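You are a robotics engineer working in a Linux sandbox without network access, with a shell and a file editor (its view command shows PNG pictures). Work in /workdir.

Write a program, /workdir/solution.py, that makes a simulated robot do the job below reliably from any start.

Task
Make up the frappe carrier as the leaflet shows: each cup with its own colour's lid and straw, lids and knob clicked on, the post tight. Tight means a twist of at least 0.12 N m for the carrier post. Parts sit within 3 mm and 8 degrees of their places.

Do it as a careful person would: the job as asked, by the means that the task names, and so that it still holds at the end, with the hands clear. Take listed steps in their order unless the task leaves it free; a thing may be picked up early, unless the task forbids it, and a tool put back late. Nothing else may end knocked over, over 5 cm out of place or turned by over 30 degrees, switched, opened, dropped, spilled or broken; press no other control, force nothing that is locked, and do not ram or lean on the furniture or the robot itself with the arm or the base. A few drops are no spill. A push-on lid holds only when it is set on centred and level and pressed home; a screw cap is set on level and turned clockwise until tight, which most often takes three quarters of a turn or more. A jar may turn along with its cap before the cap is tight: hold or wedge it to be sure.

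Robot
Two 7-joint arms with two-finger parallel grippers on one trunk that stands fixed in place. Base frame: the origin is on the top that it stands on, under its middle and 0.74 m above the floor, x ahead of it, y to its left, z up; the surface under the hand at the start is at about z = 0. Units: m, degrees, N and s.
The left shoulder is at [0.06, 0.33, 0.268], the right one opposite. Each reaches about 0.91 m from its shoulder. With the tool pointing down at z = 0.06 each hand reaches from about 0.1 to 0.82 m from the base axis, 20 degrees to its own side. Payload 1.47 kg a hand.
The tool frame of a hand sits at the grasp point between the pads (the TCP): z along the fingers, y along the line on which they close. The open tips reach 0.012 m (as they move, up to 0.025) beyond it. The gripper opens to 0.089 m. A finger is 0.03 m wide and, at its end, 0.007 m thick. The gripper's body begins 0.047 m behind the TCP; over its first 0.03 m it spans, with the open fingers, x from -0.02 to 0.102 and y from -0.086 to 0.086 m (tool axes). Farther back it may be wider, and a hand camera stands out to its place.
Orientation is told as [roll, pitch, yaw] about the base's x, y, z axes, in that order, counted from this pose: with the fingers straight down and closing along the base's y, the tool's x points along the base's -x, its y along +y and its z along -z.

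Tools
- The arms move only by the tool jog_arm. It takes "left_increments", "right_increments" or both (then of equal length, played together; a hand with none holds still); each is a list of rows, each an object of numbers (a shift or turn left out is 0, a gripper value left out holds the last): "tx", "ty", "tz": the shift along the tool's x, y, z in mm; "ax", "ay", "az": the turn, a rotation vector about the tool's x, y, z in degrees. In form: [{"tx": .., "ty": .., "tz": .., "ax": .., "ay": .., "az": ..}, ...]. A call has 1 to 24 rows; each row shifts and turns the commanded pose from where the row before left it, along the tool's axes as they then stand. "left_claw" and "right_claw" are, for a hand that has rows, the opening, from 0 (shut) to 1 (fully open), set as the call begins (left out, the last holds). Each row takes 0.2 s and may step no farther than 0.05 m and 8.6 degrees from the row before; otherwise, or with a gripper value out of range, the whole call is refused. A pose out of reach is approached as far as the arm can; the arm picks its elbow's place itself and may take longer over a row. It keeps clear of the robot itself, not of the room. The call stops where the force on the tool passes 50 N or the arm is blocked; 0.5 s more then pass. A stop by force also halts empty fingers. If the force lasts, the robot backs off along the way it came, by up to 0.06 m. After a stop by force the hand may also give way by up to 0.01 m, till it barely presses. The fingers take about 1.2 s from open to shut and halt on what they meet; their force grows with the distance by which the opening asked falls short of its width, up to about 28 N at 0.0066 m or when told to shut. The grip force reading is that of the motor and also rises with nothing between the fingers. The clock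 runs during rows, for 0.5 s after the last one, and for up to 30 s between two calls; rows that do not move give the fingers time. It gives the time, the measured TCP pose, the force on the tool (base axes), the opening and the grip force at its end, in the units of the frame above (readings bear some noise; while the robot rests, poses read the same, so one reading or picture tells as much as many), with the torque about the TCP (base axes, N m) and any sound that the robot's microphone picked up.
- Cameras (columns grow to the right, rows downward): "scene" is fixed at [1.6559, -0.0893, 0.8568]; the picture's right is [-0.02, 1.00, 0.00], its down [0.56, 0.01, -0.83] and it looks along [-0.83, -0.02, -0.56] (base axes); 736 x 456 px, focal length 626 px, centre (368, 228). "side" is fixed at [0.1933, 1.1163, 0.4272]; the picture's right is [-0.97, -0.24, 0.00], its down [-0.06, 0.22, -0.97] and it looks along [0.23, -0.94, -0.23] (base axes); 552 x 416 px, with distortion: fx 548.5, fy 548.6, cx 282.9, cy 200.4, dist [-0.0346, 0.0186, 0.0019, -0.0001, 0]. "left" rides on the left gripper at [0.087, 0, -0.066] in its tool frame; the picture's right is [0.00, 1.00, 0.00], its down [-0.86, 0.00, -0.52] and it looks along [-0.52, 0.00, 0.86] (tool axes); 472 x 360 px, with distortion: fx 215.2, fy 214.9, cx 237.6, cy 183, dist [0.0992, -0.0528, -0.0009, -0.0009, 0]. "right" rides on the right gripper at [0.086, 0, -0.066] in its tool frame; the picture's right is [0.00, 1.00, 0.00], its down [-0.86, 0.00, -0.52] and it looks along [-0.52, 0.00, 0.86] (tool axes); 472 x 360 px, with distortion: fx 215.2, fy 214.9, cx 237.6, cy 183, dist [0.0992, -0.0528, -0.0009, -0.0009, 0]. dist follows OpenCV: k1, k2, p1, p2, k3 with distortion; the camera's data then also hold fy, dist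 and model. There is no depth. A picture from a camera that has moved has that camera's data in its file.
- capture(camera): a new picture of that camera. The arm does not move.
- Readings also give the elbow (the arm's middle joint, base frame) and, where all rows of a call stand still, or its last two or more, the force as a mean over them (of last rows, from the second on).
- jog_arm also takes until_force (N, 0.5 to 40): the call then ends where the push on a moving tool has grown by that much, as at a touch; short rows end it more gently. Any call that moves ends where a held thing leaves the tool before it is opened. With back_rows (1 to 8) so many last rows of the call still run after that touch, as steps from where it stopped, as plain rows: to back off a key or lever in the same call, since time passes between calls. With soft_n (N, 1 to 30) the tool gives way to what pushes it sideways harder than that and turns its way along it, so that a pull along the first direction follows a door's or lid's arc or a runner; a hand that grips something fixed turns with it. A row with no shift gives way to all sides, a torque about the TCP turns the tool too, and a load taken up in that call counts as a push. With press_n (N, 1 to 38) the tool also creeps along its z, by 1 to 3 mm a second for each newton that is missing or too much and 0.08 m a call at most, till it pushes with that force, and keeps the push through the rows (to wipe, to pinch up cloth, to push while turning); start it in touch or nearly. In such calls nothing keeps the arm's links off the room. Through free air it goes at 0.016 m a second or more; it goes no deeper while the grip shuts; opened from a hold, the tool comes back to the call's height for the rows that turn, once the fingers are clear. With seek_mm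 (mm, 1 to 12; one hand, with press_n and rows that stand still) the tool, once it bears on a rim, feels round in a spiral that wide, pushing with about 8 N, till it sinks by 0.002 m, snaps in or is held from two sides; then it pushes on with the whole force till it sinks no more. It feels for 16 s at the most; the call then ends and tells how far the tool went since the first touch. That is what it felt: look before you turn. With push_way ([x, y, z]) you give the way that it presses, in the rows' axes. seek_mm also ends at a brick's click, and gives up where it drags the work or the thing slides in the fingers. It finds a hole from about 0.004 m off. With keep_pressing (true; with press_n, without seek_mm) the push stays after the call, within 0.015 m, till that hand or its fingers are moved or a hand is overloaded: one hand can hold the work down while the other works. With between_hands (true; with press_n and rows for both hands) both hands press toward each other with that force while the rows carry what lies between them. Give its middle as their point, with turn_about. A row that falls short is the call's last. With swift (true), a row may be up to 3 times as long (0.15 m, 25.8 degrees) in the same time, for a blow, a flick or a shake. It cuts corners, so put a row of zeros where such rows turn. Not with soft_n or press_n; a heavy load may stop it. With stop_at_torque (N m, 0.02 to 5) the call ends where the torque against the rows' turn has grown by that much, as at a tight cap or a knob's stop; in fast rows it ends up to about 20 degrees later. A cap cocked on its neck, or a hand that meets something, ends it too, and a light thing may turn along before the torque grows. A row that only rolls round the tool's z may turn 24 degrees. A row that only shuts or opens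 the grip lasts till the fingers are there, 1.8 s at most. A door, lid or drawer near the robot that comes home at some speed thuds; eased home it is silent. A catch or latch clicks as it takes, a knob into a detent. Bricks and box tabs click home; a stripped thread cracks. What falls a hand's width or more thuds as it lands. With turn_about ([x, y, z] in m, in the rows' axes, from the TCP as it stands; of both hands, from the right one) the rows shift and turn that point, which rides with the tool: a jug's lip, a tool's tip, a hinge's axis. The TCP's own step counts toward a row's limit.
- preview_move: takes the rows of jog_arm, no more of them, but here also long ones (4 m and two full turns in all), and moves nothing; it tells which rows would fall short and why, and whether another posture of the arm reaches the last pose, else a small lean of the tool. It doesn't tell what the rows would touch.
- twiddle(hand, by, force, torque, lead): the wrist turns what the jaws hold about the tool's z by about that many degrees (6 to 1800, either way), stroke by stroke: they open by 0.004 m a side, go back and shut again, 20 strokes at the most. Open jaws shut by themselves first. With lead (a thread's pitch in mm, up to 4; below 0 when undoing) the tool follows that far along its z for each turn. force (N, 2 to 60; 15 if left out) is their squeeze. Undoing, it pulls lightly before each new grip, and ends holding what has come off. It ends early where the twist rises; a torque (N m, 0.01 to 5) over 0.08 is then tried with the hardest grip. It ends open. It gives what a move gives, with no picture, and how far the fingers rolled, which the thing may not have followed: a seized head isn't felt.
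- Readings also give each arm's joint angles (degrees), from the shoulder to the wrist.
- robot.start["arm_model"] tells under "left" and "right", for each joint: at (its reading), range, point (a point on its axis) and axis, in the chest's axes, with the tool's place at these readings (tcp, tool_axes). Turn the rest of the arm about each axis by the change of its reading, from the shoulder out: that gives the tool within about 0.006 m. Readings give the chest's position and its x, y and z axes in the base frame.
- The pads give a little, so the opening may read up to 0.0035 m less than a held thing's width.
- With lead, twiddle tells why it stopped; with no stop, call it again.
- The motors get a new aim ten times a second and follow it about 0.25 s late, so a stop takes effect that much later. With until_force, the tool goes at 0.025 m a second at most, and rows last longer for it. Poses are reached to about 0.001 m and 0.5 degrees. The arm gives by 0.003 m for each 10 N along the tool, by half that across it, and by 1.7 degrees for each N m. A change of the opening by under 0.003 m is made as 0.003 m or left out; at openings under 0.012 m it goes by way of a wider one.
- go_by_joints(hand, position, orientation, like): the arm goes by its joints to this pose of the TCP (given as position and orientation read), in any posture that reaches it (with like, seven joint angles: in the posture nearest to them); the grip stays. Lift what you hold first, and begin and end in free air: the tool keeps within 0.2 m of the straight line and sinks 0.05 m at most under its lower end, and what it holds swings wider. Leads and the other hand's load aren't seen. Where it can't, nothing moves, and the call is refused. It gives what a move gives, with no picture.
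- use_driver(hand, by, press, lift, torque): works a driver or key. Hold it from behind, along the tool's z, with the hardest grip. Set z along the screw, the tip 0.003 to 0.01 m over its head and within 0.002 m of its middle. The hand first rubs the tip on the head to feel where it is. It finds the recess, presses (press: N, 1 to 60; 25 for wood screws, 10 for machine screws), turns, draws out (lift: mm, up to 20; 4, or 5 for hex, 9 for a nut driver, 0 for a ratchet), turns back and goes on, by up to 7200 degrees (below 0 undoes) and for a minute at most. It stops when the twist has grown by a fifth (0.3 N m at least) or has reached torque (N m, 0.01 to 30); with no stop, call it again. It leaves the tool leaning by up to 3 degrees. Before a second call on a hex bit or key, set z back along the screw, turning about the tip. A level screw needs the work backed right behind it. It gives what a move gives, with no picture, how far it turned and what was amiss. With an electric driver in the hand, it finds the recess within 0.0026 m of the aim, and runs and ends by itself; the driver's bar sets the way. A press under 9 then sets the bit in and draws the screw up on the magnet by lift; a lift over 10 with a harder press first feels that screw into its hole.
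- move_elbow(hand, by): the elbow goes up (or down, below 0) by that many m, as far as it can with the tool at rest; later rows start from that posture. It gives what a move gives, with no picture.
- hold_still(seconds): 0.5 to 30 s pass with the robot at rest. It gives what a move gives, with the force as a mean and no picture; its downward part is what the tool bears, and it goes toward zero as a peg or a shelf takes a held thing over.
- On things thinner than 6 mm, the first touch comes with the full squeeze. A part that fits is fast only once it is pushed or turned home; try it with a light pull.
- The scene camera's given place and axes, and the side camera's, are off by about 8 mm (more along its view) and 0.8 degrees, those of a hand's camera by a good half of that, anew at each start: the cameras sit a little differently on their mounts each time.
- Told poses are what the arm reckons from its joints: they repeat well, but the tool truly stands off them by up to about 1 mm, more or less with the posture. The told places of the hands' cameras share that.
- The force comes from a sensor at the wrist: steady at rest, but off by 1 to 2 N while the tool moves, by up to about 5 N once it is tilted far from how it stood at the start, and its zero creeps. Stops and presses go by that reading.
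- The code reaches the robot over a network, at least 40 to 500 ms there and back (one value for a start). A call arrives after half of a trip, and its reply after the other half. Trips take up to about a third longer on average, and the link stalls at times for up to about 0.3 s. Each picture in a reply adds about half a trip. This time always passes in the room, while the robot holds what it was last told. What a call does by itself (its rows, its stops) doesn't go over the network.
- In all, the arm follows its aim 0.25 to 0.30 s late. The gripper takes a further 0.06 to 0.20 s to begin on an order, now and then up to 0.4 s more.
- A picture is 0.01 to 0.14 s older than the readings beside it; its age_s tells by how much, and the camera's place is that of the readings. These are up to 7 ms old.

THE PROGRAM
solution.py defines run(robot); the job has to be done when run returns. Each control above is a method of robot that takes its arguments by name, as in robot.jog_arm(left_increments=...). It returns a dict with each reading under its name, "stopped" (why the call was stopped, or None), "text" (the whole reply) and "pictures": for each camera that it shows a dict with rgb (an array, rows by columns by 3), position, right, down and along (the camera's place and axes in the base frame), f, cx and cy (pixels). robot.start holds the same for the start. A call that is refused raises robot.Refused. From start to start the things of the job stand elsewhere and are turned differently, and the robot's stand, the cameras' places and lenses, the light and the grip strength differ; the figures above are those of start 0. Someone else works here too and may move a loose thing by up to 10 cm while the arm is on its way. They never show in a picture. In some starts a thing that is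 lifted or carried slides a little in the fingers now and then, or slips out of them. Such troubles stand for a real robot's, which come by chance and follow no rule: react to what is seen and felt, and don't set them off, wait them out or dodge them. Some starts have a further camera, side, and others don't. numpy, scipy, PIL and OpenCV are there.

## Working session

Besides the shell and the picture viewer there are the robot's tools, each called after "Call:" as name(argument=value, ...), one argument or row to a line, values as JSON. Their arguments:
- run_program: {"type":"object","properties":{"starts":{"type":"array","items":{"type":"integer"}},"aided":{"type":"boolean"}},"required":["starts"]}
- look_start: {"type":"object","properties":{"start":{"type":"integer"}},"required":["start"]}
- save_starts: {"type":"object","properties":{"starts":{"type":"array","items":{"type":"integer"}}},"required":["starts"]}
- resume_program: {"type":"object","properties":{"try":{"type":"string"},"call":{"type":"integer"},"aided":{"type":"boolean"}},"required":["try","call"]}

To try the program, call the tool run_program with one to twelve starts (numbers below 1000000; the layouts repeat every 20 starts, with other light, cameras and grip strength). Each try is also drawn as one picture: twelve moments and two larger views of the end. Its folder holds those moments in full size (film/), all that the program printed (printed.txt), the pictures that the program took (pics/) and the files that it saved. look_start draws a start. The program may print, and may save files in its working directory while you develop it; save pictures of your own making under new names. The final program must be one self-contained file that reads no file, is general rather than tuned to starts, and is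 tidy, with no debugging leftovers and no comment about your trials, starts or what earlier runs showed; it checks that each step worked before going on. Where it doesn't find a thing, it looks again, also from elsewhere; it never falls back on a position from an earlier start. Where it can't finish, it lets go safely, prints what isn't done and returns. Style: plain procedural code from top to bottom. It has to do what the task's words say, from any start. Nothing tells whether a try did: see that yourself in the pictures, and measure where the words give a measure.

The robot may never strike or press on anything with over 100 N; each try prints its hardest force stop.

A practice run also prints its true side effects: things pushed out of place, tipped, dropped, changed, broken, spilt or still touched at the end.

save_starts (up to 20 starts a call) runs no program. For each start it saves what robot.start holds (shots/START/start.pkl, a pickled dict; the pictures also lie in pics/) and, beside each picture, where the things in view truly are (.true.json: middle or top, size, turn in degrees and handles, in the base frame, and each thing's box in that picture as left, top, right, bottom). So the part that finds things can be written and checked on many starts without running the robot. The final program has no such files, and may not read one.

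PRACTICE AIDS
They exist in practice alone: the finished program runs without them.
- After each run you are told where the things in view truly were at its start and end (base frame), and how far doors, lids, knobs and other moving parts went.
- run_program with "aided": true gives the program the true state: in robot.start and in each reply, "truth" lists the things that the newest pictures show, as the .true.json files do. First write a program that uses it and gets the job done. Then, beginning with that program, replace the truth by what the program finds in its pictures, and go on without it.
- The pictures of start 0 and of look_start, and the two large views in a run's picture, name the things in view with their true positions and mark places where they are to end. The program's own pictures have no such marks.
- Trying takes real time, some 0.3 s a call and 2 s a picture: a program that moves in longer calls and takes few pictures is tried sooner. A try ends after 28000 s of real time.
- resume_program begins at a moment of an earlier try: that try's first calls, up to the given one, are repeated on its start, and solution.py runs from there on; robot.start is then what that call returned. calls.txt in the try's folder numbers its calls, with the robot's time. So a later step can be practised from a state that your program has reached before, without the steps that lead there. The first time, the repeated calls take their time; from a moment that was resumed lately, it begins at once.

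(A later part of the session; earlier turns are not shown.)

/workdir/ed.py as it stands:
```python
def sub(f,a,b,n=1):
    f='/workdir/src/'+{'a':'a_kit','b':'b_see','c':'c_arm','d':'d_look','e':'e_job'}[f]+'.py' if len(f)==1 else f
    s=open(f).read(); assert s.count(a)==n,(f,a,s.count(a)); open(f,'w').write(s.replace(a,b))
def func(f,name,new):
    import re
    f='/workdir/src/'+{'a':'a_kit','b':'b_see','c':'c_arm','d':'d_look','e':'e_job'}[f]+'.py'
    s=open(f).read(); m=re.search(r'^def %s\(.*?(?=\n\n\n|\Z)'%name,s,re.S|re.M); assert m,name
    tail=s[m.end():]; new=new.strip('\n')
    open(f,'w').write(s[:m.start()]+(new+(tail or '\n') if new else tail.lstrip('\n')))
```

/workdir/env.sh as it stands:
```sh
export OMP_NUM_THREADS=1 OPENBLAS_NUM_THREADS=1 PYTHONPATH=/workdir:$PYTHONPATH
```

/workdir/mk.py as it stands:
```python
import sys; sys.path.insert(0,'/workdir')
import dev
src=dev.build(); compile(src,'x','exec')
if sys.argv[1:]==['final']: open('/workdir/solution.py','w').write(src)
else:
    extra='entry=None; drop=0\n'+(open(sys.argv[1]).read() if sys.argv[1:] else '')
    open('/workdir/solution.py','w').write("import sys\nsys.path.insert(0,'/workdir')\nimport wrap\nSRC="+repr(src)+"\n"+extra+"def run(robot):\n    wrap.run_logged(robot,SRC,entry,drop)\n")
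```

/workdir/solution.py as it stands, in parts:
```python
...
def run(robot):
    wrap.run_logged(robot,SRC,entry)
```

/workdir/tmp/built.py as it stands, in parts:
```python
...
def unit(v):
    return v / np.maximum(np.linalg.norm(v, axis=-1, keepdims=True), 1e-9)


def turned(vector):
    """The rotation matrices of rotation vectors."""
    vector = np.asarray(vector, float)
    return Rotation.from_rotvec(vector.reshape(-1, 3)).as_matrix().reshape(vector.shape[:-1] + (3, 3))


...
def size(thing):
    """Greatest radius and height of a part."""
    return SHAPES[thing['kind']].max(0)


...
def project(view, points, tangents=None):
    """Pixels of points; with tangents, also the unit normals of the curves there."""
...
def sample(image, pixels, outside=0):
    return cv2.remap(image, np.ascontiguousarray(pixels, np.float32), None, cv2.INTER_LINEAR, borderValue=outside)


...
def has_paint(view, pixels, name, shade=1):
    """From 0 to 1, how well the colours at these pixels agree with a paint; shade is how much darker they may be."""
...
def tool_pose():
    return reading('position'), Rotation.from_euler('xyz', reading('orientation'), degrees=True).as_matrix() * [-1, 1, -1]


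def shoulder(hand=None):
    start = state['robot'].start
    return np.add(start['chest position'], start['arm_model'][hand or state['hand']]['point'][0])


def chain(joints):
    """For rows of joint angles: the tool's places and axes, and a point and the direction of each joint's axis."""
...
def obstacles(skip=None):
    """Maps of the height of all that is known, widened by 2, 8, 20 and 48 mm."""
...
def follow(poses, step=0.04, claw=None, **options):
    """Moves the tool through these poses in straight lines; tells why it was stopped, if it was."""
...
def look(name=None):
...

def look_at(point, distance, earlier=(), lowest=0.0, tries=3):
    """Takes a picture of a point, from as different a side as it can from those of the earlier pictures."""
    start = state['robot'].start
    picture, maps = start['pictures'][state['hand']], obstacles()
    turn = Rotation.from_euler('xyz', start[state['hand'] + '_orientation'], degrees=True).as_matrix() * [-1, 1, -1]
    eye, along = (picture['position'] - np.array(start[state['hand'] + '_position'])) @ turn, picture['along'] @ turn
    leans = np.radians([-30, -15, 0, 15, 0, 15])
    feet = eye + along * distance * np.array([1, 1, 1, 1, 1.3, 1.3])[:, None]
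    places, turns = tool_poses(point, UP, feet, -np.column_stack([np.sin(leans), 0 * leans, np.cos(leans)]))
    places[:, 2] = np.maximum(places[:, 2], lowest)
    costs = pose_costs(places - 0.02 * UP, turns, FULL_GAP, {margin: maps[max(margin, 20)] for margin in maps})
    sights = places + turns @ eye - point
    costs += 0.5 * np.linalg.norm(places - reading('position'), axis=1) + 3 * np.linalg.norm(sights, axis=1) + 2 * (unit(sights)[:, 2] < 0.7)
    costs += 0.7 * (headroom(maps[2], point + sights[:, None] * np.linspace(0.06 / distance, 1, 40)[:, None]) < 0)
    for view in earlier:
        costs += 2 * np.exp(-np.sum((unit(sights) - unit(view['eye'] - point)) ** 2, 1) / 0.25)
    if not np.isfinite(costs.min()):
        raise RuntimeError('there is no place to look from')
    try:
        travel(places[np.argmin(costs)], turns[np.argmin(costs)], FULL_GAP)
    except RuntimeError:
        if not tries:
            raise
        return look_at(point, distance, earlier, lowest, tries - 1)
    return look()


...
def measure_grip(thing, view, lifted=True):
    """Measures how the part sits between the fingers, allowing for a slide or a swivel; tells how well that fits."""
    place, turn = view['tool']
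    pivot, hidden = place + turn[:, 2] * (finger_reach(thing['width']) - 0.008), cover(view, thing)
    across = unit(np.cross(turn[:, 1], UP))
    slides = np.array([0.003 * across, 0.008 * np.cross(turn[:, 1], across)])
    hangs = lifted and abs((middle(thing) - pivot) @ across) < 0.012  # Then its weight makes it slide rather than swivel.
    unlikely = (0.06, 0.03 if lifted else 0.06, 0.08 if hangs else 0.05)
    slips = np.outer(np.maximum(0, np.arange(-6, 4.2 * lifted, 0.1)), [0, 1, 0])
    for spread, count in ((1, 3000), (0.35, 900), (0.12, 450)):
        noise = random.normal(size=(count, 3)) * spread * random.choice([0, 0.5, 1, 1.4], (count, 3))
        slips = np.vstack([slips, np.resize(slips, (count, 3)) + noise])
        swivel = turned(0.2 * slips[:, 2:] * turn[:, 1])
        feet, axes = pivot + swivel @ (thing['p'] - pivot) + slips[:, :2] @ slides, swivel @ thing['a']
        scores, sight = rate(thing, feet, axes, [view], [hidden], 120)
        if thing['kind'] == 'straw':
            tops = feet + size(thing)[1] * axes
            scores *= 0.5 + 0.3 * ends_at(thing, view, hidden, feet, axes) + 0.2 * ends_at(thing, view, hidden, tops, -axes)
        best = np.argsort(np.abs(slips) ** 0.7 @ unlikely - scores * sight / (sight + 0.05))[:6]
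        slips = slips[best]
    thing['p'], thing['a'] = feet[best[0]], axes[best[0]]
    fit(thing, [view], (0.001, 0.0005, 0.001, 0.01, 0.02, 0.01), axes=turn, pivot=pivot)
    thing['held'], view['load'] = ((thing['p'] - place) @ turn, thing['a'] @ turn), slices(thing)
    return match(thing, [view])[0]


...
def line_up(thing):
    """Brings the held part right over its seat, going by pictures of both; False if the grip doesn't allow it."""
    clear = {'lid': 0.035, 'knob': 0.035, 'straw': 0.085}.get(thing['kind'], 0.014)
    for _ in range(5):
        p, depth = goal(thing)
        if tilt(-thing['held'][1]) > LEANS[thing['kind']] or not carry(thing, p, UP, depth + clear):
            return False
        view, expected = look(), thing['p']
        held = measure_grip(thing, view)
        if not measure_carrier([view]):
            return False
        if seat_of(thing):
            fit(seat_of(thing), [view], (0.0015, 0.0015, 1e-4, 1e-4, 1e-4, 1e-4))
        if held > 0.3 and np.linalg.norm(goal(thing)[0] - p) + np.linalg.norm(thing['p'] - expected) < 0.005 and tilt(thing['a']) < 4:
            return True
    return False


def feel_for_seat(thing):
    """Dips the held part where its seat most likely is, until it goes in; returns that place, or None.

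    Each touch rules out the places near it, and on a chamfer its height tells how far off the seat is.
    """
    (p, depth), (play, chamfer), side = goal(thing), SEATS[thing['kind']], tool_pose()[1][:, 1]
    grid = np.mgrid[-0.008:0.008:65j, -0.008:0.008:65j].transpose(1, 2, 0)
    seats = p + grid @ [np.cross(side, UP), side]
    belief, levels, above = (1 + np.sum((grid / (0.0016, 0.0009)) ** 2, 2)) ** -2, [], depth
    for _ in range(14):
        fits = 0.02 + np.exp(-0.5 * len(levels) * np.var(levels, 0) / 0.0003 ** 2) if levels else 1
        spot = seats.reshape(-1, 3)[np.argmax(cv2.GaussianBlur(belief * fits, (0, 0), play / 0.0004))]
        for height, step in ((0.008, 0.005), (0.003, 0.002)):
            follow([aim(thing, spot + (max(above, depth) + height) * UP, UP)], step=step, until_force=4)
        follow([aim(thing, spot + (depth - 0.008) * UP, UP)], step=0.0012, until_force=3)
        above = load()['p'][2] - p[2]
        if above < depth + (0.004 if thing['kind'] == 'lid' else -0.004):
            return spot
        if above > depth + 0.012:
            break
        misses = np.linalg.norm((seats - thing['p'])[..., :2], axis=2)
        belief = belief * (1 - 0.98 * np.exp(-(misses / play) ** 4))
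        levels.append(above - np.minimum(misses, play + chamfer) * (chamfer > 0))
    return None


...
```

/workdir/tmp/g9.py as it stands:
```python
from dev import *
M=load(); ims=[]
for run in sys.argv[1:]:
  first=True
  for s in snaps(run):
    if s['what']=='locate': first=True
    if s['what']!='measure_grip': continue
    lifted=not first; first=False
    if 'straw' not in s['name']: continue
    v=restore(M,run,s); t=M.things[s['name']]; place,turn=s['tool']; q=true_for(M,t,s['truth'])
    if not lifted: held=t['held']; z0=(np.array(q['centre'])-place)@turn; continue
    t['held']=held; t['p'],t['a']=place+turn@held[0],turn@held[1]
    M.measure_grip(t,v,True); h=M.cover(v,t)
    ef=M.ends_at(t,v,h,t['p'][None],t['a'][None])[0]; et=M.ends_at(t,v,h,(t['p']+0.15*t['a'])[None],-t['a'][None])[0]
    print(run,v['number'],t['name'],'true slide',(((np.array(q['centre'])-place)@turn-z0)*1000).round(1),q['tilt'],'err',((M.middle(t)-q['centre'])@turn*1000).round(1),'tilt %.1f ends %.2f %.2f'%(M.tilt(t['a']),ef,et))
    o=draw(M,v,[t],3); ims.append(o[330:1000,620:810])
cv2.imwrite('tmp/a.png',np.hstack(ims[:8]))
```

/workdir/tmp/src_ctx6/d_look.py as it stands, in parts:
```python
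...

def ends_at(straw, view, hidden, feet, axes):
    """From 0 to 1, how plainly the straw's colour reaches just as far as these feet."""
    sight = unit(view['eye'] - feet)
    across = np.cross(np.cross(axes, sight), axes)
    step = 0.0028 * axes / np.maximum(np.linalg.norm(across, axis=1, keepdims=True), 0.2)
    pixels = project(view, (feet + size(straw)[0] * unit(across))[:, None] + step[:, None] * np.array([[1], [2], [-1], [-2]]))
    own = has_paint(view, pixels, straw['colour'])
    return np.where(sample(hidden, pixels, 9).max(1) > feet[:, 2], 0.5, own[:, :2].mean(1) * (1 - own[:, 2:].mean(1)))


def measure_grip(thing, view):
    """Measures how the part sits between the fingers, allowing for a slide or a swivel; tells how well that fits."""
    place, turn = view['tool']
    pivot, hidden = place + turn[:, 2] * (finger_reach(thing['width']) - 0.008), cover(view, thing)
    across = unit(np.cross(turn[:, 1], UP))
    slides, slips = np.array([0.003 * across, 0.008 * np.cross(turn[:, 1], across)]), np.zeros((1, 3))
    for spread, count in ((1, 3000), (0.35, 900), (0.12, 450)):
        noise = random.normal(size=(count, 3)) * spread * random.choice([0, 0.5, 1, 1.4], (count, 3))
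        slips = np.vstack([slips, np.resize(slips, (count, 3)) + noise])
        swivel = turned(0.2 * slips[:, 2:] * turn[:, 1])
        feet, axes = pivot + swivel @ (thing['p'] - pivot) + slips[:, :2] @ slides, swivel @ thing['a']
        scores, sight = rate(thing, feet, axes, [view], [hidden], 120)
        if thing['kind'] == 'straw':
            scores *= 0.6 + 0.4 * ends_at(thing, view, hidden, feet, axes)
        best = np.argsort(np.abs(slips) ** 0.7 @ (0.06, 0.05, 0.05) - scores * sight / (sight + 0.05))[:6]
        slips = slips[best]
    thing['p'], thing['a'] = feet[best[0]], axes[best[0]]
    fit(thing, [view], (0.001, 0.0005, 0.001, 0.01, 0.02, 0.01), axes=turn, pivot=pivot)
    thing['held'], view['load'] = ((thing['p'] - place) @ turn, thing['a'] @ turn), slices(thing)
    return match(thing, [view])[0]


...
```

View /workdir/tmp/a.png

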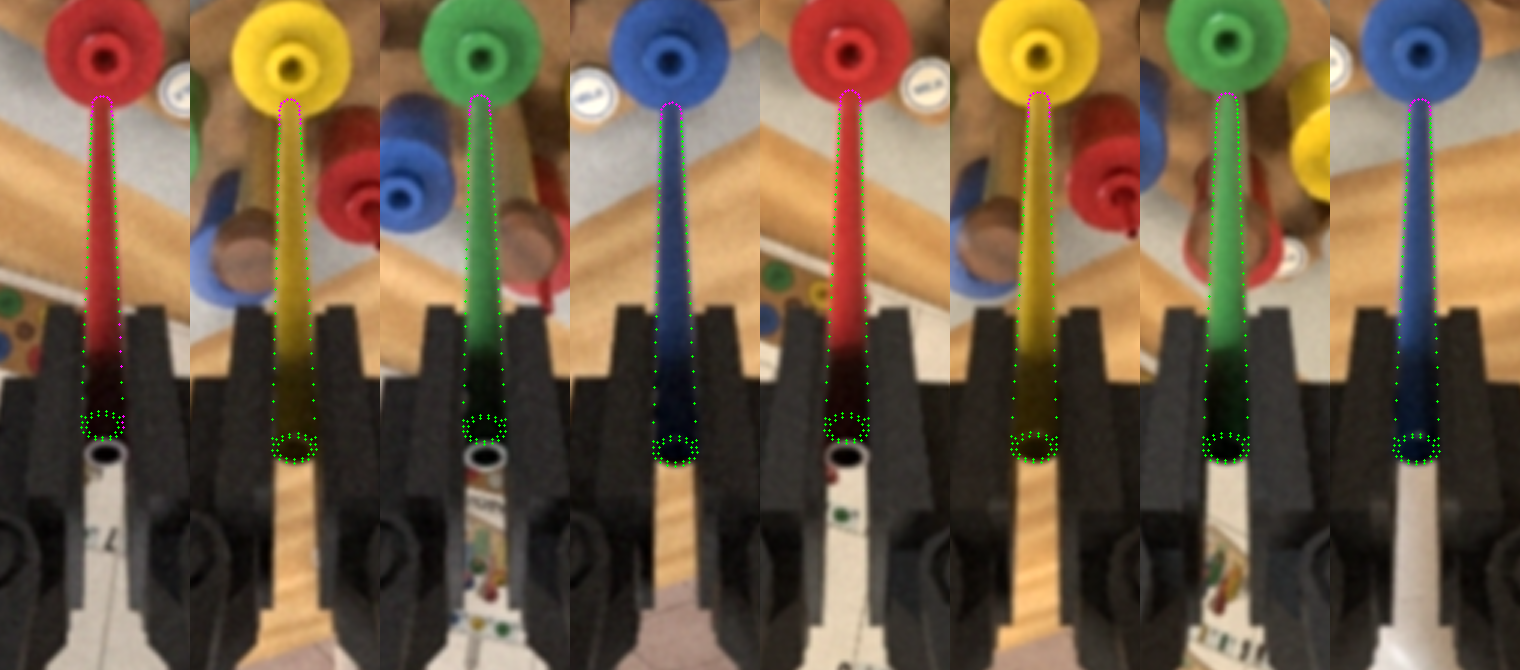

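```bash
cd /workdir; . ./env.sh; python3 - <<'E'
from ed import *
sub('d',"""            tops = feet + size(thing)[1] * axes
            scores *= 0.5 + 0.3 * ends_at(thing, view, hidden, feet, axes) + 0.2 * ends_at(thing, view, hidden, tops, -axes)
""","""            scores *= 0.6 + 0.4 * ends_at(thing, view, hidden, feet, axes)
""")
func('d','ends_at','''
def ends_at(straw, view, hidden, feet, axes):
    """From 0 to 1, how plainly the straw's colour reaches just as far as these feet."""
    sight = unit(view['eye'] - feet)
    across = np.cross(np.cross(axes, sight), axes)
    step = 0.0028 * axes / np.maximum(np.linalg.norm(across, axis=1, keepdims=True), 0.2)
    pixels = project(view, (feet + size(straw)[0] * unit(across))[:, None] + step[:, None] * np.array([[1], [2], [-1], [-2]]))
    own = has_paint(view, pixels, straw['colour'])
    return np.where(sample(hidden, pixels, 9).max(1) > feet[:, 2], 0.5, own[:, :2].mean(1) * (1 - own[:, 2:].mean(1)))
''')
sub('d',"""def look_at(point""",'''def camera_seat():
    """The place of the hand's camera and the way that it looks, in tool axes."""
    start, hand = state['robot'].start, state['hand']
    turn = Rotation.from_euler('xyz', start[hand + '_orientation'], degrees=True).as_matrix() * [-1, 1, -1]
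    return np.subtract(start['pictures'][hand]['position'], start[hand + '_position']) @ turn, start['pictures'][hand]['along'] @ turn


def sight_line(point):
    """The direction from the hand's camera to a point."""
    place, turn = tool_pose()
    return unit(point - place - turn @ camera_seat()[0])


def look_at(point''')
sub('d',"""    start = state['robot'].start
    picture, maps = start['pictures'][state['hand']], obstacles()
    turn = Rotation.from_euler('xyz', start[state['hand'] + '_orientation'], degrees=True).as_matrix() * [-1, 1, -1]
    eye, along = (picture['position'] - np.array(start[state['hand'] + '_position'])) @ turn, picture['along'] @ turn
""","""    (eye, along), maps = camera_seat(), obstacles()
""")
sub('e',"""        view, expected = look(), thing['p']
""","""        if thing['kind'] == 'straw':  # Its foot would not show against the lid.
            follow([aim(thing, thing['p'] + 0.018 * unit(sight_line(thing['p']) * [1, 1, 0]), UP)], step=0.006, until_force=4)
        view, expected = look(), thing['p']
""")
sub('e',"""        misses = np.linalg.norm((seats - thing['p'])[..., :2], axis=2)
""","""        if not chamfer and not levels:  # The foot lies nearer or farther on the line of sight than was thought.
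            sight = sight_line(thing['p'])
            seats = seats + (above - depth) * sight * [1, 1, 0] / min(sight[2], -0.5)
        misses = np.linalg.norm((seats - thing['p'])[..., :2], axis=2)
""")
sub('tmp/g9.py',"    if not lifted: held=t['held'];","    if not lifted: M.measure_grip(t,v,False); held=t['held'];")
E
python3 tmp/g9.py 012_start27 012_start33 012_start23 012_start24 012_start25 012_start26 | cut -d' ' -f2-4,10- | cut -c1-70 | paste - - 
```

```text
117 red straw 0.2] 2 err [-1.3  0.4 -0.5] tilt 0.4 ends 0.50 1.00	121 yellow straw 0.  -0.5] 3 err [-3.  -0.3  0.3] tilt 0.5 ends 0.50 0
126 green straw 0.6 -0.6] 2 err [-1.2  0.3  0.6] tilt 0.6 ends 0.50 0.	130 blue straw ] 2 err [-1.6 -0.6  0. ] tilt 0.1 ends 0.50 0.60
158 red straw -0.6] 2 err [-2.8  0.5  0.4] tilt 0.5 ends 0.50 1.00	162 yellow straw  0.1] 2 err [-3.2 -0.1  0.1] tilt 0.2 ends 0.50 0.50
167 green straw -0.2] 0 err [-0.3 -0.6  0.3] tilt 0.5 ends 0.50 1.00	171 blue straw  0.3] 2 err [-2.7 -0.1  0.2] tilt 0.0 ends 0.50 0.50
90 red straw -0.2] 0 err [-0.3  0.5  0.4] tilt 0.7 ends 0.50 1.00	94 yellow straw 0.4 -0.7] 3 err [-2.5 -0.4  0.5] tilt 0.4 ends 0.50 1.
95 yellow straw 3 err [-3.  -0.6 -0.3] tilt 0.4 ends 0.50 1.00	101 green straw -0.1] 0 err [0.4 0.1 0.4] tilt 0.4 ends 0.50 0.87
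105 blue straw  0.2] 0 err [ 0.1 -0.   0.3] tilt 0.1 ends 0.50 0.51	96 red straw  0.1] 2 err [-2.4  0.9  0.4] tilt 0.0 ends 0.50 0.59
100 yellow straw  0. ] 2 err [0.7 0.6 0.6] tilt 2.2 ends 0.50 1.00	105 green straw ] 3 err [-2.7  0.4  0.5] tilt 0.9 ends 0.50 0.45
109 blue straw 1 err [-0.9  1.4  1.1] tilt 0.3 ends 0.50 1.00	135 red straw 0.2 -0.6] 0 err [-0.2 -1.4  0.8] tilt 0.7 ends 0.50 0.89
139 yellow straw  0.1] 4 err [-4.3 -0.7 -0.6] tilt 0.5 ends 0.50 0.50	140 yellow straw  -0.7] 3 err [-4.3 -1.1  0.2] tilt 0.4 ends 0.50 0.50
145 green straw -0.2] 0 err [-0.6 -1.5  0.7] tilt 0.4 ends 0.50 0.88	149 blue straw 0.2] 0 err [-1.  -0.6  0.1] tilt 0.5 ends 0.50 0.50
110 red straw 0.7 -0.7] 0 err [-0.9  1.1  0.6] tilt 0.3 ends 0.50 0.99	114 yellow straw -0.1] 1 err [0.7 1.1 0.1] tilt 0.7 ends 0.50 1.00
132 blue straw 0 err [-0.5  0.9  0.8] tilt 0.3 ends 0.50 0.68	
```

```bash
cd /workdir; . ./env.sh; python3 - <<'E'
from ed import *
sub('d',"""    slips = np.outer(""","""    play = 0.2 if thing['kind'] != 'straw' else 0.05 if lifted else 0.002  # A straw's swivel shows only at its foot.
    slips = np.outer(""")
sub('d',"swivel = turned(0.2 * slips","swivel = turned(play * slips")
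sub('d',"(0.001, 0.0005, 0.001, 0.01, 0.02, 0.01), axes=turn","(0.001, 0.0005, 0.001, 0.01, play / 10, 0.01), axes=turn")
E
python3 tmp/g9.py 012_start27 012_start33 012_start23 012_start24 012_start25 012_start26 | sed 's/.*err/err/; s/ends.*//' | paste - - - -
cat > tmp/e3.py <<'E'
drop=0.9
def entry(M,robot):
    import os
    s=int(os.getcwd().split('start')[-1])
    order={8:['red cup','red lid','red straw'],9:['milk pot 1','sugar tin','knob'][:2],10:['post','knob'],11:['blue cup','blue lid','blue straw']}[s]
    M.next_part=lambda: next((M.things[n] for n in order if not M.things[n]['placed']),None)
    M.run(robot)
E
python3 mk.py tmp/e3.py
```

```text
err [ 0.8  0.3 -0.2] tilt 2.3 	err [ 0.5 -0.2  0.7] tilt 3.1 	err [0.7 0.2 0.9] tilt 2.2 	err [ 0.3 -0.6  0.3] tilt 2.0 
err [-1.2  0.5  0.6] tilt 1.8 	err [-0.2  0.   0.2] tilt 2.4 	err [-0.5 -0.6  0.3] tilt 0.3 	err [-1.  -0.   0.4] tilt 1.6 
err [0.3 0.5 0.5] tilt 0.3 	err [ 0.5 -0.3  1.2] tilt 3.3 	err [ 0.1 -0.6  0.3] tilt 3.3 	err [ 0.   0.1 -0.8] tilt 0.1 
err [ 0.3 -0.   0.3] tilt 0.2 	err [-0.1  1.   0.8] tilt 2.1 	err [0.7 0.7 0.8] tilt 2.3 	err [-0.3  0.4  0.8] tilt 2.8 
err [-0.7  1.4  1.3] tilt 0.5 	err [-0.3 -1.5  1.1] tilt 0.4 	err [-0.9 -0.3  0.1] tilt 3.9 	err [-0.7 -0.6  1. ] tilt 3.2 
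err [-0.6 -1.5  0.8] tilt 0.1 	err [-1.  -0.6  0.2] tilt 0.3 	err [-0.9  1.1  0.7] tilt 0.2 	err [0.8 1.1 0.1] tilt 0.7 
err [-0.6  0.9  0.7] tilt 0.1 			
```

Call:
run_program(
  starts=[8,9,10,11],
  aided=true,
)

```text
start 8: the program ran to its end; ended at 1096 s after 451 calls; force stops 0; side effects: none; picture: runs/013_start8/film.png
truly, at the start (base frame, m): red frappe cup middle [0.65, -0.34, 0.058], turned 154.0 degrees; red drinking straw middle [0.235, 0.054, 0.085], turned 135.0 degrees; blue frappe cup middle [0.501, -0.364, 0.058], turned 94.0 degrees; blue drinking straw middle [0.185, 0.105, 0.085], turned 135.0 degrees; yellow frappe cup middle [0.38, -0.34, 0.026], turned 141.0 degrees; yellow drinking straw middle [0.261, 0.029, 0.085], turned 135.0 degrees; green frappe cup middle [0.61, -0.411, 0.058], turned 135.0 degrees; green drinking straw middle [0.21, 0.08, 0.085], turned 135.0 degrees; milk portion pot middle [0.577, -0.006, 0.022], turned -63.0 degrees; milk portion pot middle [0.146, 0.029, 0.022], turned -32.0 degrees; milk portion pot middle [0.42, 0.078, 0.022], turned 153.0 degrees; milk portion pot middle [0.317, 0.161, 0.022], turned 74.0 degrees; coffee tin middle [0.308, 0.088, 0.042], turned 135.0 degrees; sugar tin middle [0.333, 0.023, 0.042], turned 0.0 degrees; carrier post middle [0.265, -0.074, 0.089], turned 135.0 degrees; carrying knob middle [0.209, 0.004, 0.025], turned -40.0 degrees
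truly, at the end (base frame, m): red frappe cup middle [0.471, -0.201, 0.066], turned 163.0 degrees; red drinking straw middle [0.665, -0.293, 0.012], turned -85.0 degrees; blue frappe cup middle [0.501, -0.364, 0.058], turned 94.0 degrees; blue drinking straw middle [0.185, 0.105, 0.085], turned 135.0 degrees; yellow frappe cup middle [0.38, -0.34, 0.026], turned 141.0 degrees; yellow drinking straw middle [0.261, 0.029, 0.085], turned 135.0 degrees; green frappe cup middle [0.61, -0.411, 0.058], turned 135.0 degrees; green drinking straw middle [0.21, 0.08, 0.085], turned 135.0 degrees; milk portion pot middle [0.577, -0.006, 0.022], turned -63.0 degrees; milk portion pot middle [0.146, 0.029, 0.022], turned -32.0 degrees; milk portion pot middle [0.42, 0.078, 0.022], turned 153.0 degrees; milk portion pot middle [0.317, 0.161, 0.022], turned 74.0 degrees; coffee tin middle [0.308, 0.088, 0.042], turned 135.0 degrees; sugar tin middle [0.333, 0.023, 0.042], turned 0.0 degrees; carrier post middle [0.265, -0.074, 0.089], turned 135.0 degrees; carrying knob middle [0.209, 0.004, 0.025], turned -40.0 degrees
red cup: the red cup slipped out of the fingers
red lid: the red lid slipped out of the fingers
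red straw: the red straw slipped out of the fingers
red straw: there is no way to take the red straw
red straw: what the fingers held doesn't look like the red straw
red straw: what the fingers held doesn't look like the red straw
red straw: what the fingers held doesn't look like the red straw
red straw: what the fingers held doesn't look like the red straw
red straw: what the fingers held doesn't look like the red straw
red straw: what the fingers held doesn't look like the red straw
red straw: what the fingers held doesn't look like the red straw
red straw: what the fingers held doesn't look like the red straw
FAILED red straw
Not done: yellow cup, green cup, blue cup, yellow lid, green lid, blue lid, yellow straw, green straw, blue straw, sugar tin, coffee tin, knob, post, milk pot 1, milk pot 2, milk pot 3, milk pot 4

start 9: the program ran to its end; ended at 564 s after 186 calls; force stops 0; side effects: none; picture: runs/013_start9/film.png
truly, at the start (base frame, m): red frappe cup middle [0.603, -0.061, 0.058], turned -179.0 degrees; red drinking straw middle [0.2, 0.09, 0.085], turned 135.0 degrees; blue frappe cup middle [0.471, -0.331, 0.058], turned 30.0 degrees; blue drinking straw middle [0.149, 0.141, 0.085], turned 135.0 degrees; yellow frappe cup middle [0.381, -0.25, 0.058], turned 131.0 degrees; yellow drinking straw middle [0.226, 0.064, 0.085], turned 135.0 degrees; green frappe cup middle [0.574, -0.376, 0.058], turned 135.0 degrees; green drinking straw middle [0.175, 0.115, 0.085], turned 135.0 degrees; milk portion pot middle [0.183, 0.185, 0.022], turned -114.0 degrees; milk portion pot middle [0.071, 0.116, 0.022], turned -98.0 degrees; milk portion pot middle [0.513, 0.057, 0.022], turned -154.0 degrees; milk portion pot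 middle [0.111, 0.042, 0.022], turned -81.0 degrees; coffee tin middle [0.272, 0.124, 0.042], turned 135.0 degrees; sugar tin middle [0.354, 0.067, 0.042], turned 63.0 degrees; carrier post middle [0.23, -0.039, 0.089], turned 135.0 degrees; carrying knob middle [0.253, 0.023, 0.025], turned 74.0 degrees
truly, at the end (base frame, m): red frappe cup middle [0.603, -0.061, 0.058], turned -179.0 degrees; red drinking straw middle [0.2, 0.09, 0.085], turned 135.0 degrees; blue frappe cup middle [0.471, -0.331, 0.058], turned 30.0 degrees; blue drinking straw middle [0.149, 0.141, 0.085], turned 135.0 degrees; yellow frappe cup middle [0.381, -0.25, 0.058], turned 131.0 degrees; yellow drinking straw middle [0.226, 0.064, 0.085], turned 135.0 degrees; green frappe cup middle [0.574, -0.376, 0.058], turned 135.0 degrees; green drinking straw middle [0.175, 0.115, 0.085], turned 135.0 degrees; milk portion pot middle [0.183, 0.185, 0.022], turned -114.0 degrees; milk portion pot middle [0.071, 0.116, 0.022], turned -98.0 degrees; milk portion pot middle [0.553, -0.142, 0.03], turned -34.0 degrees; milk portion pot middle [0.111, 0.042, 0.022], turned -81.0 degrees; coffee tin middle [0.272, 0.124, 0.042], turned 135.0 degrees; sugar tin middle [0.353, -0.026, 0.05], turned 10.0 degrees; carrier post middle [0.23, -0.039, 0.089], turned 135.0 degrees; carrying knob middle [0.253, 0.023, 0.025], turned 74.0 degrees
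milk pot 1: the milk pot 1 slipped out of the fingers
sugar tin: the sugar tin slipped out of the fingers
Not done: red cup, yellow cup, green cup, blue cup, red lid, yellow lid, green lid, blue lid, red straw, yellow straw, green straw, blue straw, coffee tin, knob, post, milk pot 2, milk pot 3, milk pot 4

start 10: the program ran to its end; ended at 1306 s after 329 calls; force stops 0; side effects: none; picture: runs/013_start10/film.png
truly, at the start (base frame, m): red frappe cup middle [0.653, -0.293, 0.058], turned -127.0 degrees; red drinking straw middle [0.2, 0.09, 0.085], turned 135.0 degrees; blue frappe cup middle [0.528, -0.307, 0.058], turned 55.0 degrees; blue drinking straw middle [0.149, 0.141, 0.085], turned 135.0 degrees; yellow frappe cup middle [0.341, -0.317, 0.026], turned 136.0 degrees; yellow drinking straw middle [0.226, 0.064, 0.085], turned 135.0 degrees; green frappe cup middle [0.491, -0.457, 0.026], turned 137.0 degrees; green drinking straw middle [0.175, 0.115, 0.085], turned 135.0 degrees; milk portion pot middle [0.313, -0.172, 0.022], turned -150.0 degrees; milk portion pot middle [0.257, 0.244, 0.022], turned -151.0 degrees; milk portion pot middle [0.346, 0.158, 0.022], turned 99.0 degrees; milk portion pot middle [0.105, 0.047, 0.022], turned -139.0 degrees; coffee tin middle [0.259, 0.095, 0.042], turned 109.0 degrees; sugar tin middle [0.28, 0.021, 0.042], turned -134.0 degrees; carrier post middle [0.23, -0.039, 0.089], turned 135.0 degrees; carrying knob middle [0.185, -0.003, 0.025], turned 3.0 degrees
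truly, at the end (base frame, m): red frappe cup middle [0.653, -0.293, 0.058], turned -127.0 degrees; red drinking straw middle [0.2, 0.09, 0.085], turned 135.0 degrees; blue frappe cup middle [0.528, -0.307, 0.058], turned 55.0 degrees; blue drinking straw middle [0.149, 0.141, 0.085], turned 135.0 degrees; yellow frappe cup middle [0.341, -0.317, 0.026], turned 136.0 degrees; yellow drinking straw middle [0.226, 0.064, 0.085], turned 135.0 degrees; green frappe cup middle [0.491, -0.457, 0.026], turned 137.0 degrees; green drinking straw middle [0.175, 0.115, 0.085], turned 135.0 degrees; milk portion pot middle [0.313, -0.172, 0.022], turned -150.0 degrees; milk portion pot middle [0.257, 0.244, 0.022], turned -151.0 degrees; milk portion pot middle [0.346, 0.158, 0.022], turned 99.0 degrees; milk portion pot middle [0.105, 0.047, 0.022], turned -139.0 degrees; coffee tin middle [0.259, 0.095, 0.042], turned 109.0 degrees; sugar tin middle [0.28, 0.021, 0.042], turned -134.0 degrees; carrier post middle [0.18, -0.202, 0.081], turned 139.0 degrees; carrying knob middle [0.185, -0.003, 0.025], turned 3.0 degrees
post: the post slipped out of the fingers
post: the arm was stopped: it fell short
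post: the arm was stopped: it fell short
post: the arm was stopped: it fell short
post: the arm was stopped: it fell short
post: the arm was stopped: it fell short
post: the arm was stopped: it fell short
post: the arm was stopped: stopped in row 1 (right hand): the arm was blocked (arm near the robot's body); the commanded pose is now the measured one
post: the arm was stopped: it fell short
post: the arm was stopped: it fell short
post: the arm was stopped: it fell short
post: the arm was stopped: it fell short
post: the arm was stopped: it fell short
FAILED post
knob: there is no way to take the knob
knob: there is no way to take the knob
knob: there is no way to take the knob
knob: there is no way to take the knob
knob: there is no way to take the knob
knob: there is no way to take the knob
knob: there is no way to take the knob
knob: there is no way to take the knob
knob: there is no way to take the knob
knob: there is no way to take the knob
knob: there is no way to take the knob
knob: there is no way to take the knob
FAILED knob
Not done: red cup, yellow cup, green cup, blue cup, red lid, yellow lid, green lid, blue lid, red straw, yellow straw, green straw, blue straw, sugar tin, coffee tin, milk pot 1, milk pot 2, milk pot 3, milk pot 4

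start 11: the program ran to its end; ended at 1033 s after 346 calls; force stops 0; side effects: none; picture: runs/013_start11/film.png
truly, at the start (base frame, m): red frappe cup middle [0.61, -0.281, 0.058], turned 135.0 degrees; red drinking straw middle [0.235, 0.054, 0.085], turned 135.0 degrees; blue frappe cup middle [0.444, -0.301, 0.058], turned 84.0 degrees; blue drinking straw middle [0.185, 0.105, 0.085], turned 135.0 degrees; yellow frappe cup middle [0.665, -0.353, 0.058], turned -113.0 degrees; yellow drinking straw middle [0.261, 0.029, 0.085], turned 135.0 degrees; green frappe cup middle [0.598, -0.416, 0.058], turned 102.0 degrees; green drinking straw middle [0.21, 0.08, 0.085], turned 135.0 degrees; milk portion pot middle [0.302, -0.162, 0.022], turned -155.0 degrees; milk portion pot middle [0.233, 0.115, 0.022], turned 163.0 degrees; milk portion pot middle [0.114, 0.111, 0.022], turned -123.0 degrees; milk portion pot middle [0.41, 0.085, 0.022], turned 0.0 degrees; coffee tin middle [0.339, 0.057, 0.042], turned 164.0 degrees; sugar tin middle [0.219, -0.043, 0.042], turned 88.0 degrees; carrier post middle [0.265, -0.074, 0.089], turned 135.0 degrees; carrying knob middle [0.305, -0.007, 0.025], turned 75.0 degrees
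truly, at the end (base frame, m): red frappe cup middle [0.61, -0.281, 0.058], turned 135.0 degrees; red drinking straw middle [0.235, 0.054, 0.085], turned 135.0 degrees; blue frappe cup middle [0.405, -0.136, 0.066], turned 79.0 degrees; blue drinking straw middle [0.555, -0.326, 0.012], turned -13.0 degrees; yellow frappe cup middle [0.665, -0.353, 0.058], turned -113.0 degrees; yellow drinking straw middle [0.261, 0.029, 0.085], turned 135.0 degrees; green frappe cup middle [0.598, -0.416, 0.058], turned 102.0 degrees; green drinking straw middle [0.21, 0.08, 0.085], turned 135.0 degrees; milk portion pot middle [0.302, -0.162, 0.022], turned -155.0 degrees; milk portion pot middle [0.233, 0.115, 0.022], turned 163.0 degrees; milk portion pot middle [0.114, 0.111, 0.022], turned -123.0 degrees; milk portion pot middle [0.41, 0.085, 0.022], turned 0.0 degrees; coffee tin middle [0.339, 0.057, 0.042], turned 164.0 degrees; sugar tin middle [0.219, -0.043, 0.042], turned 88.0 degrees; carrier post middle [0.265, -0.074, 0.089], turned 135.0 degrees; carrying knob middle [0.305, -0.007, 0.025], turned 75.0 degrees
blue cup: the blue cup slipped out of the fingers
blue lid: the blue lid slipped out of the fingers
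blue straw: the blue straw slipped out of the fingers
blue straw: the blue straw slipped out of the fingers
blue straw: there is no way to take the blue straw
blue straw: there is no way to take the blue straw
blue straw: there is no way to take the blue straw
blue straw: there is no way to take the blue straw
blue straw: there is no way to take the blue straw
blue straw: there is no way to take the blue straw
blue straw: there is no way to take the blue straw
blue straw: there is no way to take the blue straw
blue straw: there is no way to take the blue straw
blue straw: there is no way to take the blue straw
FAILED blue straw
Not done: red cup, yellow cup, green cup, red lid, yellow lid, green lid, red straw, yellow straw, green straw, sugar tin, coffee tin, knob, post, milk pot 1, milk pot 2, milk pot 3, milk pot 4
```

```bash
cd /workdir; n=$(grep -n "INJECT red straw" runs/013_start8/log.txt | head -1 | cut -d: -f2 | awk '{print $1}'); W=175 ./L 013_start8 $n 9999 | grep -v "> j\|look_at\|measure_carrier" | head -32; echo; n=$(grep "INJECT blue straw" runs/013_start11/log.txt | head -1 | awk '{print $1}'); W=175 ./L 013_start11 $n 9999 | grep -v "> j\|look_at\|measure_carrier" | head -24
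```

```text
 141 355.8 INJECT red straw
 142 361.8 PRINT red straw: the red straw slipped out of the fingers
 142 361.8 recover
 143 363.0 seek red straw
 150 380.0 > move_elbow {'by': 0.03} [0.2101,-0.2045,0.2205] [0.2,0.1,-29.9] gap 0.0888 F [-0.2,-0.1,0.3] 
 151 381.2 study red straw
 158 404.8 > move_elbow {'by': 0.01} [0.296,-0.2563,0.1072] [0.2,0.0,-45.1] gap 0.0888 F [-0.2,-0.1,0.4] 
 159 405.8 = study True red straw p [ 0.2408 -0.2343 0.0032] tilt 90.0 ERR [-0.1 -0.6 -0.8] tt 90 m 0.79/1.0 v46 cpu 4.6
 159 405.8 = seek None red straw p [ 0.2408 -0.2343 0.0032] tilt 90.0 ERR [-0.1 -0.6 -0.8] tt 90 cpu 10.6
 159 405.8 = recover None cpu 10.6
 159 405.8 take red straw
 159 405.8 = plan None red straw p [ 0.2408 -0.2343 0.0032] tilt 90.0 ERR [-0.1 -0.6 -0.8] tt 90 cpu 2.8
 159 405.8 seek red straw
 167 433.2 > move_elbow {'by': 0.03} [0.2222,-0.3006,0.2207] [0.1,-0.1,75.0] gap 0.0888 F [-0.2,-0.1,0.2] 
 168 434.4 study red straw
 172 447.6 > move_elbow {'by': 0.01} [0.3036,-0.2524,0.1085] [-0.1,0.0,-75.3] gap 0.0888 F [0.0,-0.2,0.2] 
 176 457.6 > move_elbow {'by': 0.01} [0.2972,-0.2848,0.1078] [0.1,0.0,59.9] gap 0.0888 F [-0.1,0.0,0.2] 
 177 458.6 = study True red straw p [ 0.2408 -0.2346 0.0034] tilt 89.8 ERR [ 0. -0.8 -0.3] tt 90 m 0.81/1.0 v52 cpu 5.0
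 177 458.6 = seek None red straw p [ 0.2408 -0.2346 0.0034] tilt 89.8 ERR [ 0. -0.8 -0.3] tt 90 cpu 10.2
 177 458.6 PRINT red straw: there is no way to take the red straw
 177 458.6 recover
 179 464.8 = recover None 
 179 464.8 take red straw
 179 464.8 = plan ([0.3069,-0.2698,0.0254],..,0.0080,0.0220) red straw p [ 0.2408 -0.2346 0.0034] tilt 89.8 ERR [ 0. -0.8 -0.3] tt 90 cpu 3.8
 182 479.3 > move_elbow {'by': 0.02} [0.3063,-0.2702,0.0848] [-0.1,-0.1,-28.0] gap 0.0223 F [0.0,-0.1,0.3] 
 183 480.5 = locate True red straw p [ 0.241 -0.2338 0.0036] tilt 89.9 ERR [ 0.2 -0.1 -0.4] tt 90 m 0.82/1.0 v53 
 188 488.1 = measure_grip 0.7513 red straw p [ 0.2407 -0.2337 0.0041] tilt 89.9 held [75.9 0.2 20.7] 90.2 ERR [-0.1 -0.1 0.2] tt 90 m 0.75/1.0 v54 
 188 488.1 = take ([0.3493,-0.1975,0.0116],[-0.9091,-0.4165,0.0],90) red straw p [ 0.2407 -0.2337 0.0041] tilt 89.9 held [75.9 0.2 20.7] 90.2 ERR [-0.1 -0.1 0.2] tt 90 cpu 7.0
 188 488.1 set_down red straw ([0.3493,-0.1975,0.0116],[-0.9091,-0.4165,0.0],90)
 193 500.1 = measure_grip 0.5153 red straw p [ 0.3492 -0.1968 0.0365] tilt 90.2 held [76.3 -0.4 21.3] 90.2 ERR [ 0.1 -0. -0.7] tt 90 m 0.52/1.0 v55 
 197 508.1 = set_down None red straw p [ 0.349 -0.197 0.0116] tilt 90.0 ERR [ -0.2 -0.2 -25.4] tt 90 
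 197 508.1 take red straw

 140 394.6 INJECT blue straw
 141 399.4 PRINT blue straw: the blue straw slipped out of the fingers
 141 399.4 recover
 142 400.8 seek blue straw
 146 410.0 > move_elbow {'by': 0.01} [0.3443,-0.2243,0.2196] [-0.3,-0.4,105.1] gap 0.0887 F [0.4,0.0,-0.2] 
 150 420.8 study blue straw
 157 445.7 > move_elbow {'by': 0.01} [0.3115,-0.2695,0.1131] [0.0,-0.3,-45.4] gap 0.0887 F [0.2,0.1,-0.1] 
 158 446.9 = study True blue straw p [ 0.3958 -0.2619 0.0127] tilt 93.3 ERR [-0.7 0.3 0.4] tt 87 m 0.86/1.0 v46 cpu 4.2
 158 446.9 = seek None blue straw p [ 0.3958 -0.2619 0.0127] tilt 93.3 ERR [-0.7 0.3 0.4] tt 87 cpu 9.8
 158 446.9 = recover None cpu 9.8
 158 446.9 take blue straw
 158 446.9 = plan ([0.3294,-0.2791,0.0293],..,0.0080,0.0220) blue straw p [ 0.3958 -0.2619 0.0127] tilt 93.3 ERR [-0.7 0.3 0.4] tt 87 cpu 3.6
 160 458.4 = locate True blue straw p [ 0.3956 -0.2624 0.0129] tilt 93.4 ERR [-0.9 0. 0.4] tt 87 m 0.83/1.0 v47 
 165 467.2 = measure_grip 0.4411 blue straw p [ 0.3962 -0.2627 0.0065] tilt 93.4 held [72.9 -0.5 2.6] 110.1 ERR [-0.4 -0.1 -6. ] tt 87 m 0.44/1.0 v48 
 165 467.2 = take ([0.599,-0.2829,0.1117],[-0.5289,-0.8487,0.0],90) blue straw p [ 0.3962 -0.2627 0.0065] tilt 93.4 held [72.9 -0.5 2.6] 110.1 ERR [-0.4 -0.1 -6. ] tt 87 cpu 6
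 165 467.2 set_down blue straw ([0.599,-0.2829,0.1117],[-0.5289,-0.8487,0.0],90)
 168 476.6 PRINT blue straw: the blue straw slipped out of the fingers
 168 476.6 recover
 169 478.0 seek blue straw
 177 501.5 study blue straw
 184 529.4 = study True blue straw p [ 0.5714 -0.2527 0.0118] tilt 90.1 ERR [-0.8 0.3 -0.3] tt 90 m 0.74/1.0 v54 cpu 5.6
 184 529.4 = seek None blue straw p [ 0.5714 -0.2527 0.0118] tilt 90.1 ERR [-0.8 0.3 -0.3] tt 90 cpu 14.4
 184 529.4 = recover None cpu 14.4
 184 529.4 take blue straw
```

```bash
cd /workdir; tail -qn1 runs/013_*/log.txt; W=185 ./L 013_start8 193 222 | grep -v "look_at\|measure_carrier" | head -34; echo; W=185 ./L 013_start11 184 190 | grep -v "look_at\|measure_carrier"
```

```text
 329 1305.6 END cpu 586 real 3557
 346 1033.3 END cpu 289 real 2794
 451 1095.8 END cpu 271 real 3096
 186  563.8 END cpu 161 real 1476
 193 500.1 = measure_grip 0.5153 red straw p [ 0.3492 -0.1968 0.0365] tilt 90.2 held [76.3 -0.4 21.3] 90.2 ERR [ 0.1 -0. -0.7] tt 90 m 0.52/1.0 v55 
 194 500.1 > j 3 {'uf': 4} [0.2832,-0.2345,0.0446] [-14.7,-0.5,-155.4] gap 0.0076 F [0.2,0.0,0.1] 
 195 502.5 > j 12 {'uf': 2.5} [0.2822,-0.2339,0.0325] [-14.7,-0.5,-155.4] gap 0.0076 F [0.1,-0.1,0.4] STOP row 10 : touch
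 196 505.1 > j 1 {'claw': 0.25} [0.2822,-0.2339,0.0325] [-14.7,-0.5,-155.4] gap 0.0216 F [0.2,-0.1,0.3] 
 197 506.3 > j 6 [0.2823,-0.2352,0.0928] [-15.0,-0.1,-155.3] gap 0.0216 F [0.1,0.0,0.3] 
 197 508.1 = set_down None red straw p [ 0.349 -0.197 0.0116] tilt 90.0 ERR [ -0.2 -0.2 -25.4] tt 90 
 197 508.1 take red straw
 197 508.1 study red straw
 198 508.1 > j 9 {'claw': 1.0} [0.2983,-0.229,0.1161] [0.1,-0.3,-179.9] gap 0.0888 F [0.0,-0.1,0.1] 
 200 511.0 > j 20 {'claw': 1.0} [0.2728,-0.2121,0.1158] [0.1,-0.1,-60.2] gap 0.0888 F [0.0,-0.1,0.2] 
 202 516.2 > j 18 {'claw': 1.0} [0.2744,-0.2301,0.1163] [0.2,0.0,177.3] gap 0.0888 F [-0.1,0.0,0.1] 
 203 521.4 > j 17 {'claw': 1.0} [0.2757,-0.2456,0.1163] [-0.1,0.1,75.2] gap 0.0888 F [0.0,0.0,0.3] 
 204 525.4 > move_elbow {'by': 0.02} [0.2759,-0.2455,0.1166] [-0.1,0.0,75.2] gap 0.0888 F [0.0,0.0,0.2] 
 205 526.6 = study True red straw p [ 0.3492 -0.1978 0.0126] tilt 93.5 ERR [ 0.1 -0.8 0. ] tt 93 m 0.84/1.0 v58 cpu 5.6
 205 526.6 = plan ([0.3141,-0.22,0.0311],..,0.0080,0.0220) red straw p [ 0.3492 -0.1978 0.0126] tilt 93.5 ERR [ 0.1 -0.8 0. ] tt 93 cpu 3.7
 206 526.6 > j 21 {'claw': 0.25} [0.314,-0.2196,0.0908] [-15.0,3.5,-155.6] gap 0.0221 F [0.0,0.0,0.1] 
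 207 539.3 = locate True red straw p [ 0.349 -0.1972 0.0125] tilt 93.4 ERR [-0. -0.4 0. ] tt 93 m 0.78/0.7 v59 
 208 539.3 > j 1 [0.3141,-0.2193,0.0867] [-15.0,3.5,-155.2] gap 0.0221 F [0.2,-0.1,0.2] 
 209 541.6 > j 9 {'uf': 5} [0.3143,-0.2209,0.0422] [-15.1,3.4,-155.6] gap 0.0221 F [0.0,0.0,0.3] 
 210 544.0 > j 4 {'uf': 5} [0.314,-0.2186,0.0311] [-15.1,3.4,-155.3] gap 0.0221 F [-0.3,-0.1,0.3] 
 211 545.5 > j 1 {'claw': 0.0} [0.3138,-0.2195,0.0314] [-15.1,3.4,-155.2] gap 0.0076 F [0.1,-0.1,0.2] 
 212 546.9 = measure_grip 0.7687 red straw p [ 0.3494 -0.1983 0.0128] tilt 93.5 held [40. 1.3 21.4] 90.0 ERR [ 0.5 -1.9 -0.8] tt 93 m 0.77/0.9 v60 
 212 546.9 = take ([0.736,-0.2836,0.0116],[-0.9976,-0.0686,0.0],90) red straw p [ 0.3494 -0.1983 0.0128] tilt 93.5 held [40. 1.3 21.4] 90.0 ERR [ 0.5 -1.9 -0.8] tt 93 cpu 12.4
 212 546.9 set_down red straw ([0.736,-0.2836,0.0116],[-0.9976,-0.0686,0.0],90)
 213 546.9 > j 4 [0.3136,-0.2186,0.0927] [-14.6,3.2,-155.2] gap 0.0076 F [0.1,0.0,0.3] 
 214 550.1 > j 24 [0.6956,-0.2849,0.0828] [-0.1,0.2,-176.1] gap 0.0076 F [0.0,-0.1,0.1] 
 215 555.5 > j 5 {'uf': 5} [0.6961,-0.2852,0.0577] [-0.3,-0.3,-176.1] gap 0.0076 F [0.0,0.0,0.2] 
 216 557.1 = measure_grip 0.6208 red straw p [ 0.7354 -0.2839 0.034 ] tilt 89.0 held [39.4 1.5 23.5] 89.3 ERR [-1.4 -2. -1.6] tt 90 m 0.62/0.9 v61 
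 217 557.1 > j 3 {'uf': 4} [0.6969,-0.2836,0.0476] [-0.3,0.9,-176.1] gap 0.0076 F [0.1,-0.2,0.2] 
 218 559.4 > j 13 {'uf': 2.5} [0.6958,-0.2855,0.0342] [-0.3,0.6,-176.1] gap 0.0076 F [0.2,0.0,1.4] STOP row 12 : touch
 219 562.3 > j 1 {'claw': 0.25} [0.6958,-0.2855,0.0342] [-0.3,0.6,-176.1] gap 0.0216 F [-0.1,0.0,0.2] 
 220 563.5 > j 6 [0.6956,-0.2849,0.0938] [-0.2,0.7,-176.1] gap 0.0216 F [0.1,0.0,0.1] 
 220 565.3 = set_down None red straw p [ 0.7354 -0.2841 0.0116] tilt 90.0 ERR [ -1.4 -2.3 -25.4] tt 90 
 220 565.3 take red straw

 184 529.4 = study True blue straw p [ 0.5714 -0.2527 0.0118] tilt 90.1 ERR [-0.8 0.3 -0.3] tt 90 m 0.74/1.0 v54 cpu 5.6
 184 529.4 = seek None blue straw p [ 0.5714 -0.2527 0.0118] tilt 90.1 ERR [-0.8 0.3 -0.3] tt 90 cpu 14.4
 184 529.4 = recover None cpu 14.4
 184 529.4 take blue straw
 184 529.4 = plan None blue straw p [ 0.5714 -0.2527 0.0118] tilt 90.1 ERR [-0.8 0.3 -0.3] tt 90 cpu 3.5
 184 529.4 seek blue straw
 185 529.4 > j 10 {'claw': 1.0} [0.5712,-0.3203,0.2209] [0.1,0.1,89.9] gap 0.0887 F [0.2,0.2,-0.4] 
 187 540.0 > j 24 {'claw': 1.0} [0.6054,-0.1941,0.2206] [0.0,0.2,-120.1] gap 0.0887 F [0.2,0.1,-0.3] 
 189 546.8 > j 16 {'claw': 1.0} [0.5116,-0.2191,0.22] [0.1,-0.1,-30.0] gap 0.0887 F [0.3,0.2,0.1] 
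 190 551.9 study blue straw
```

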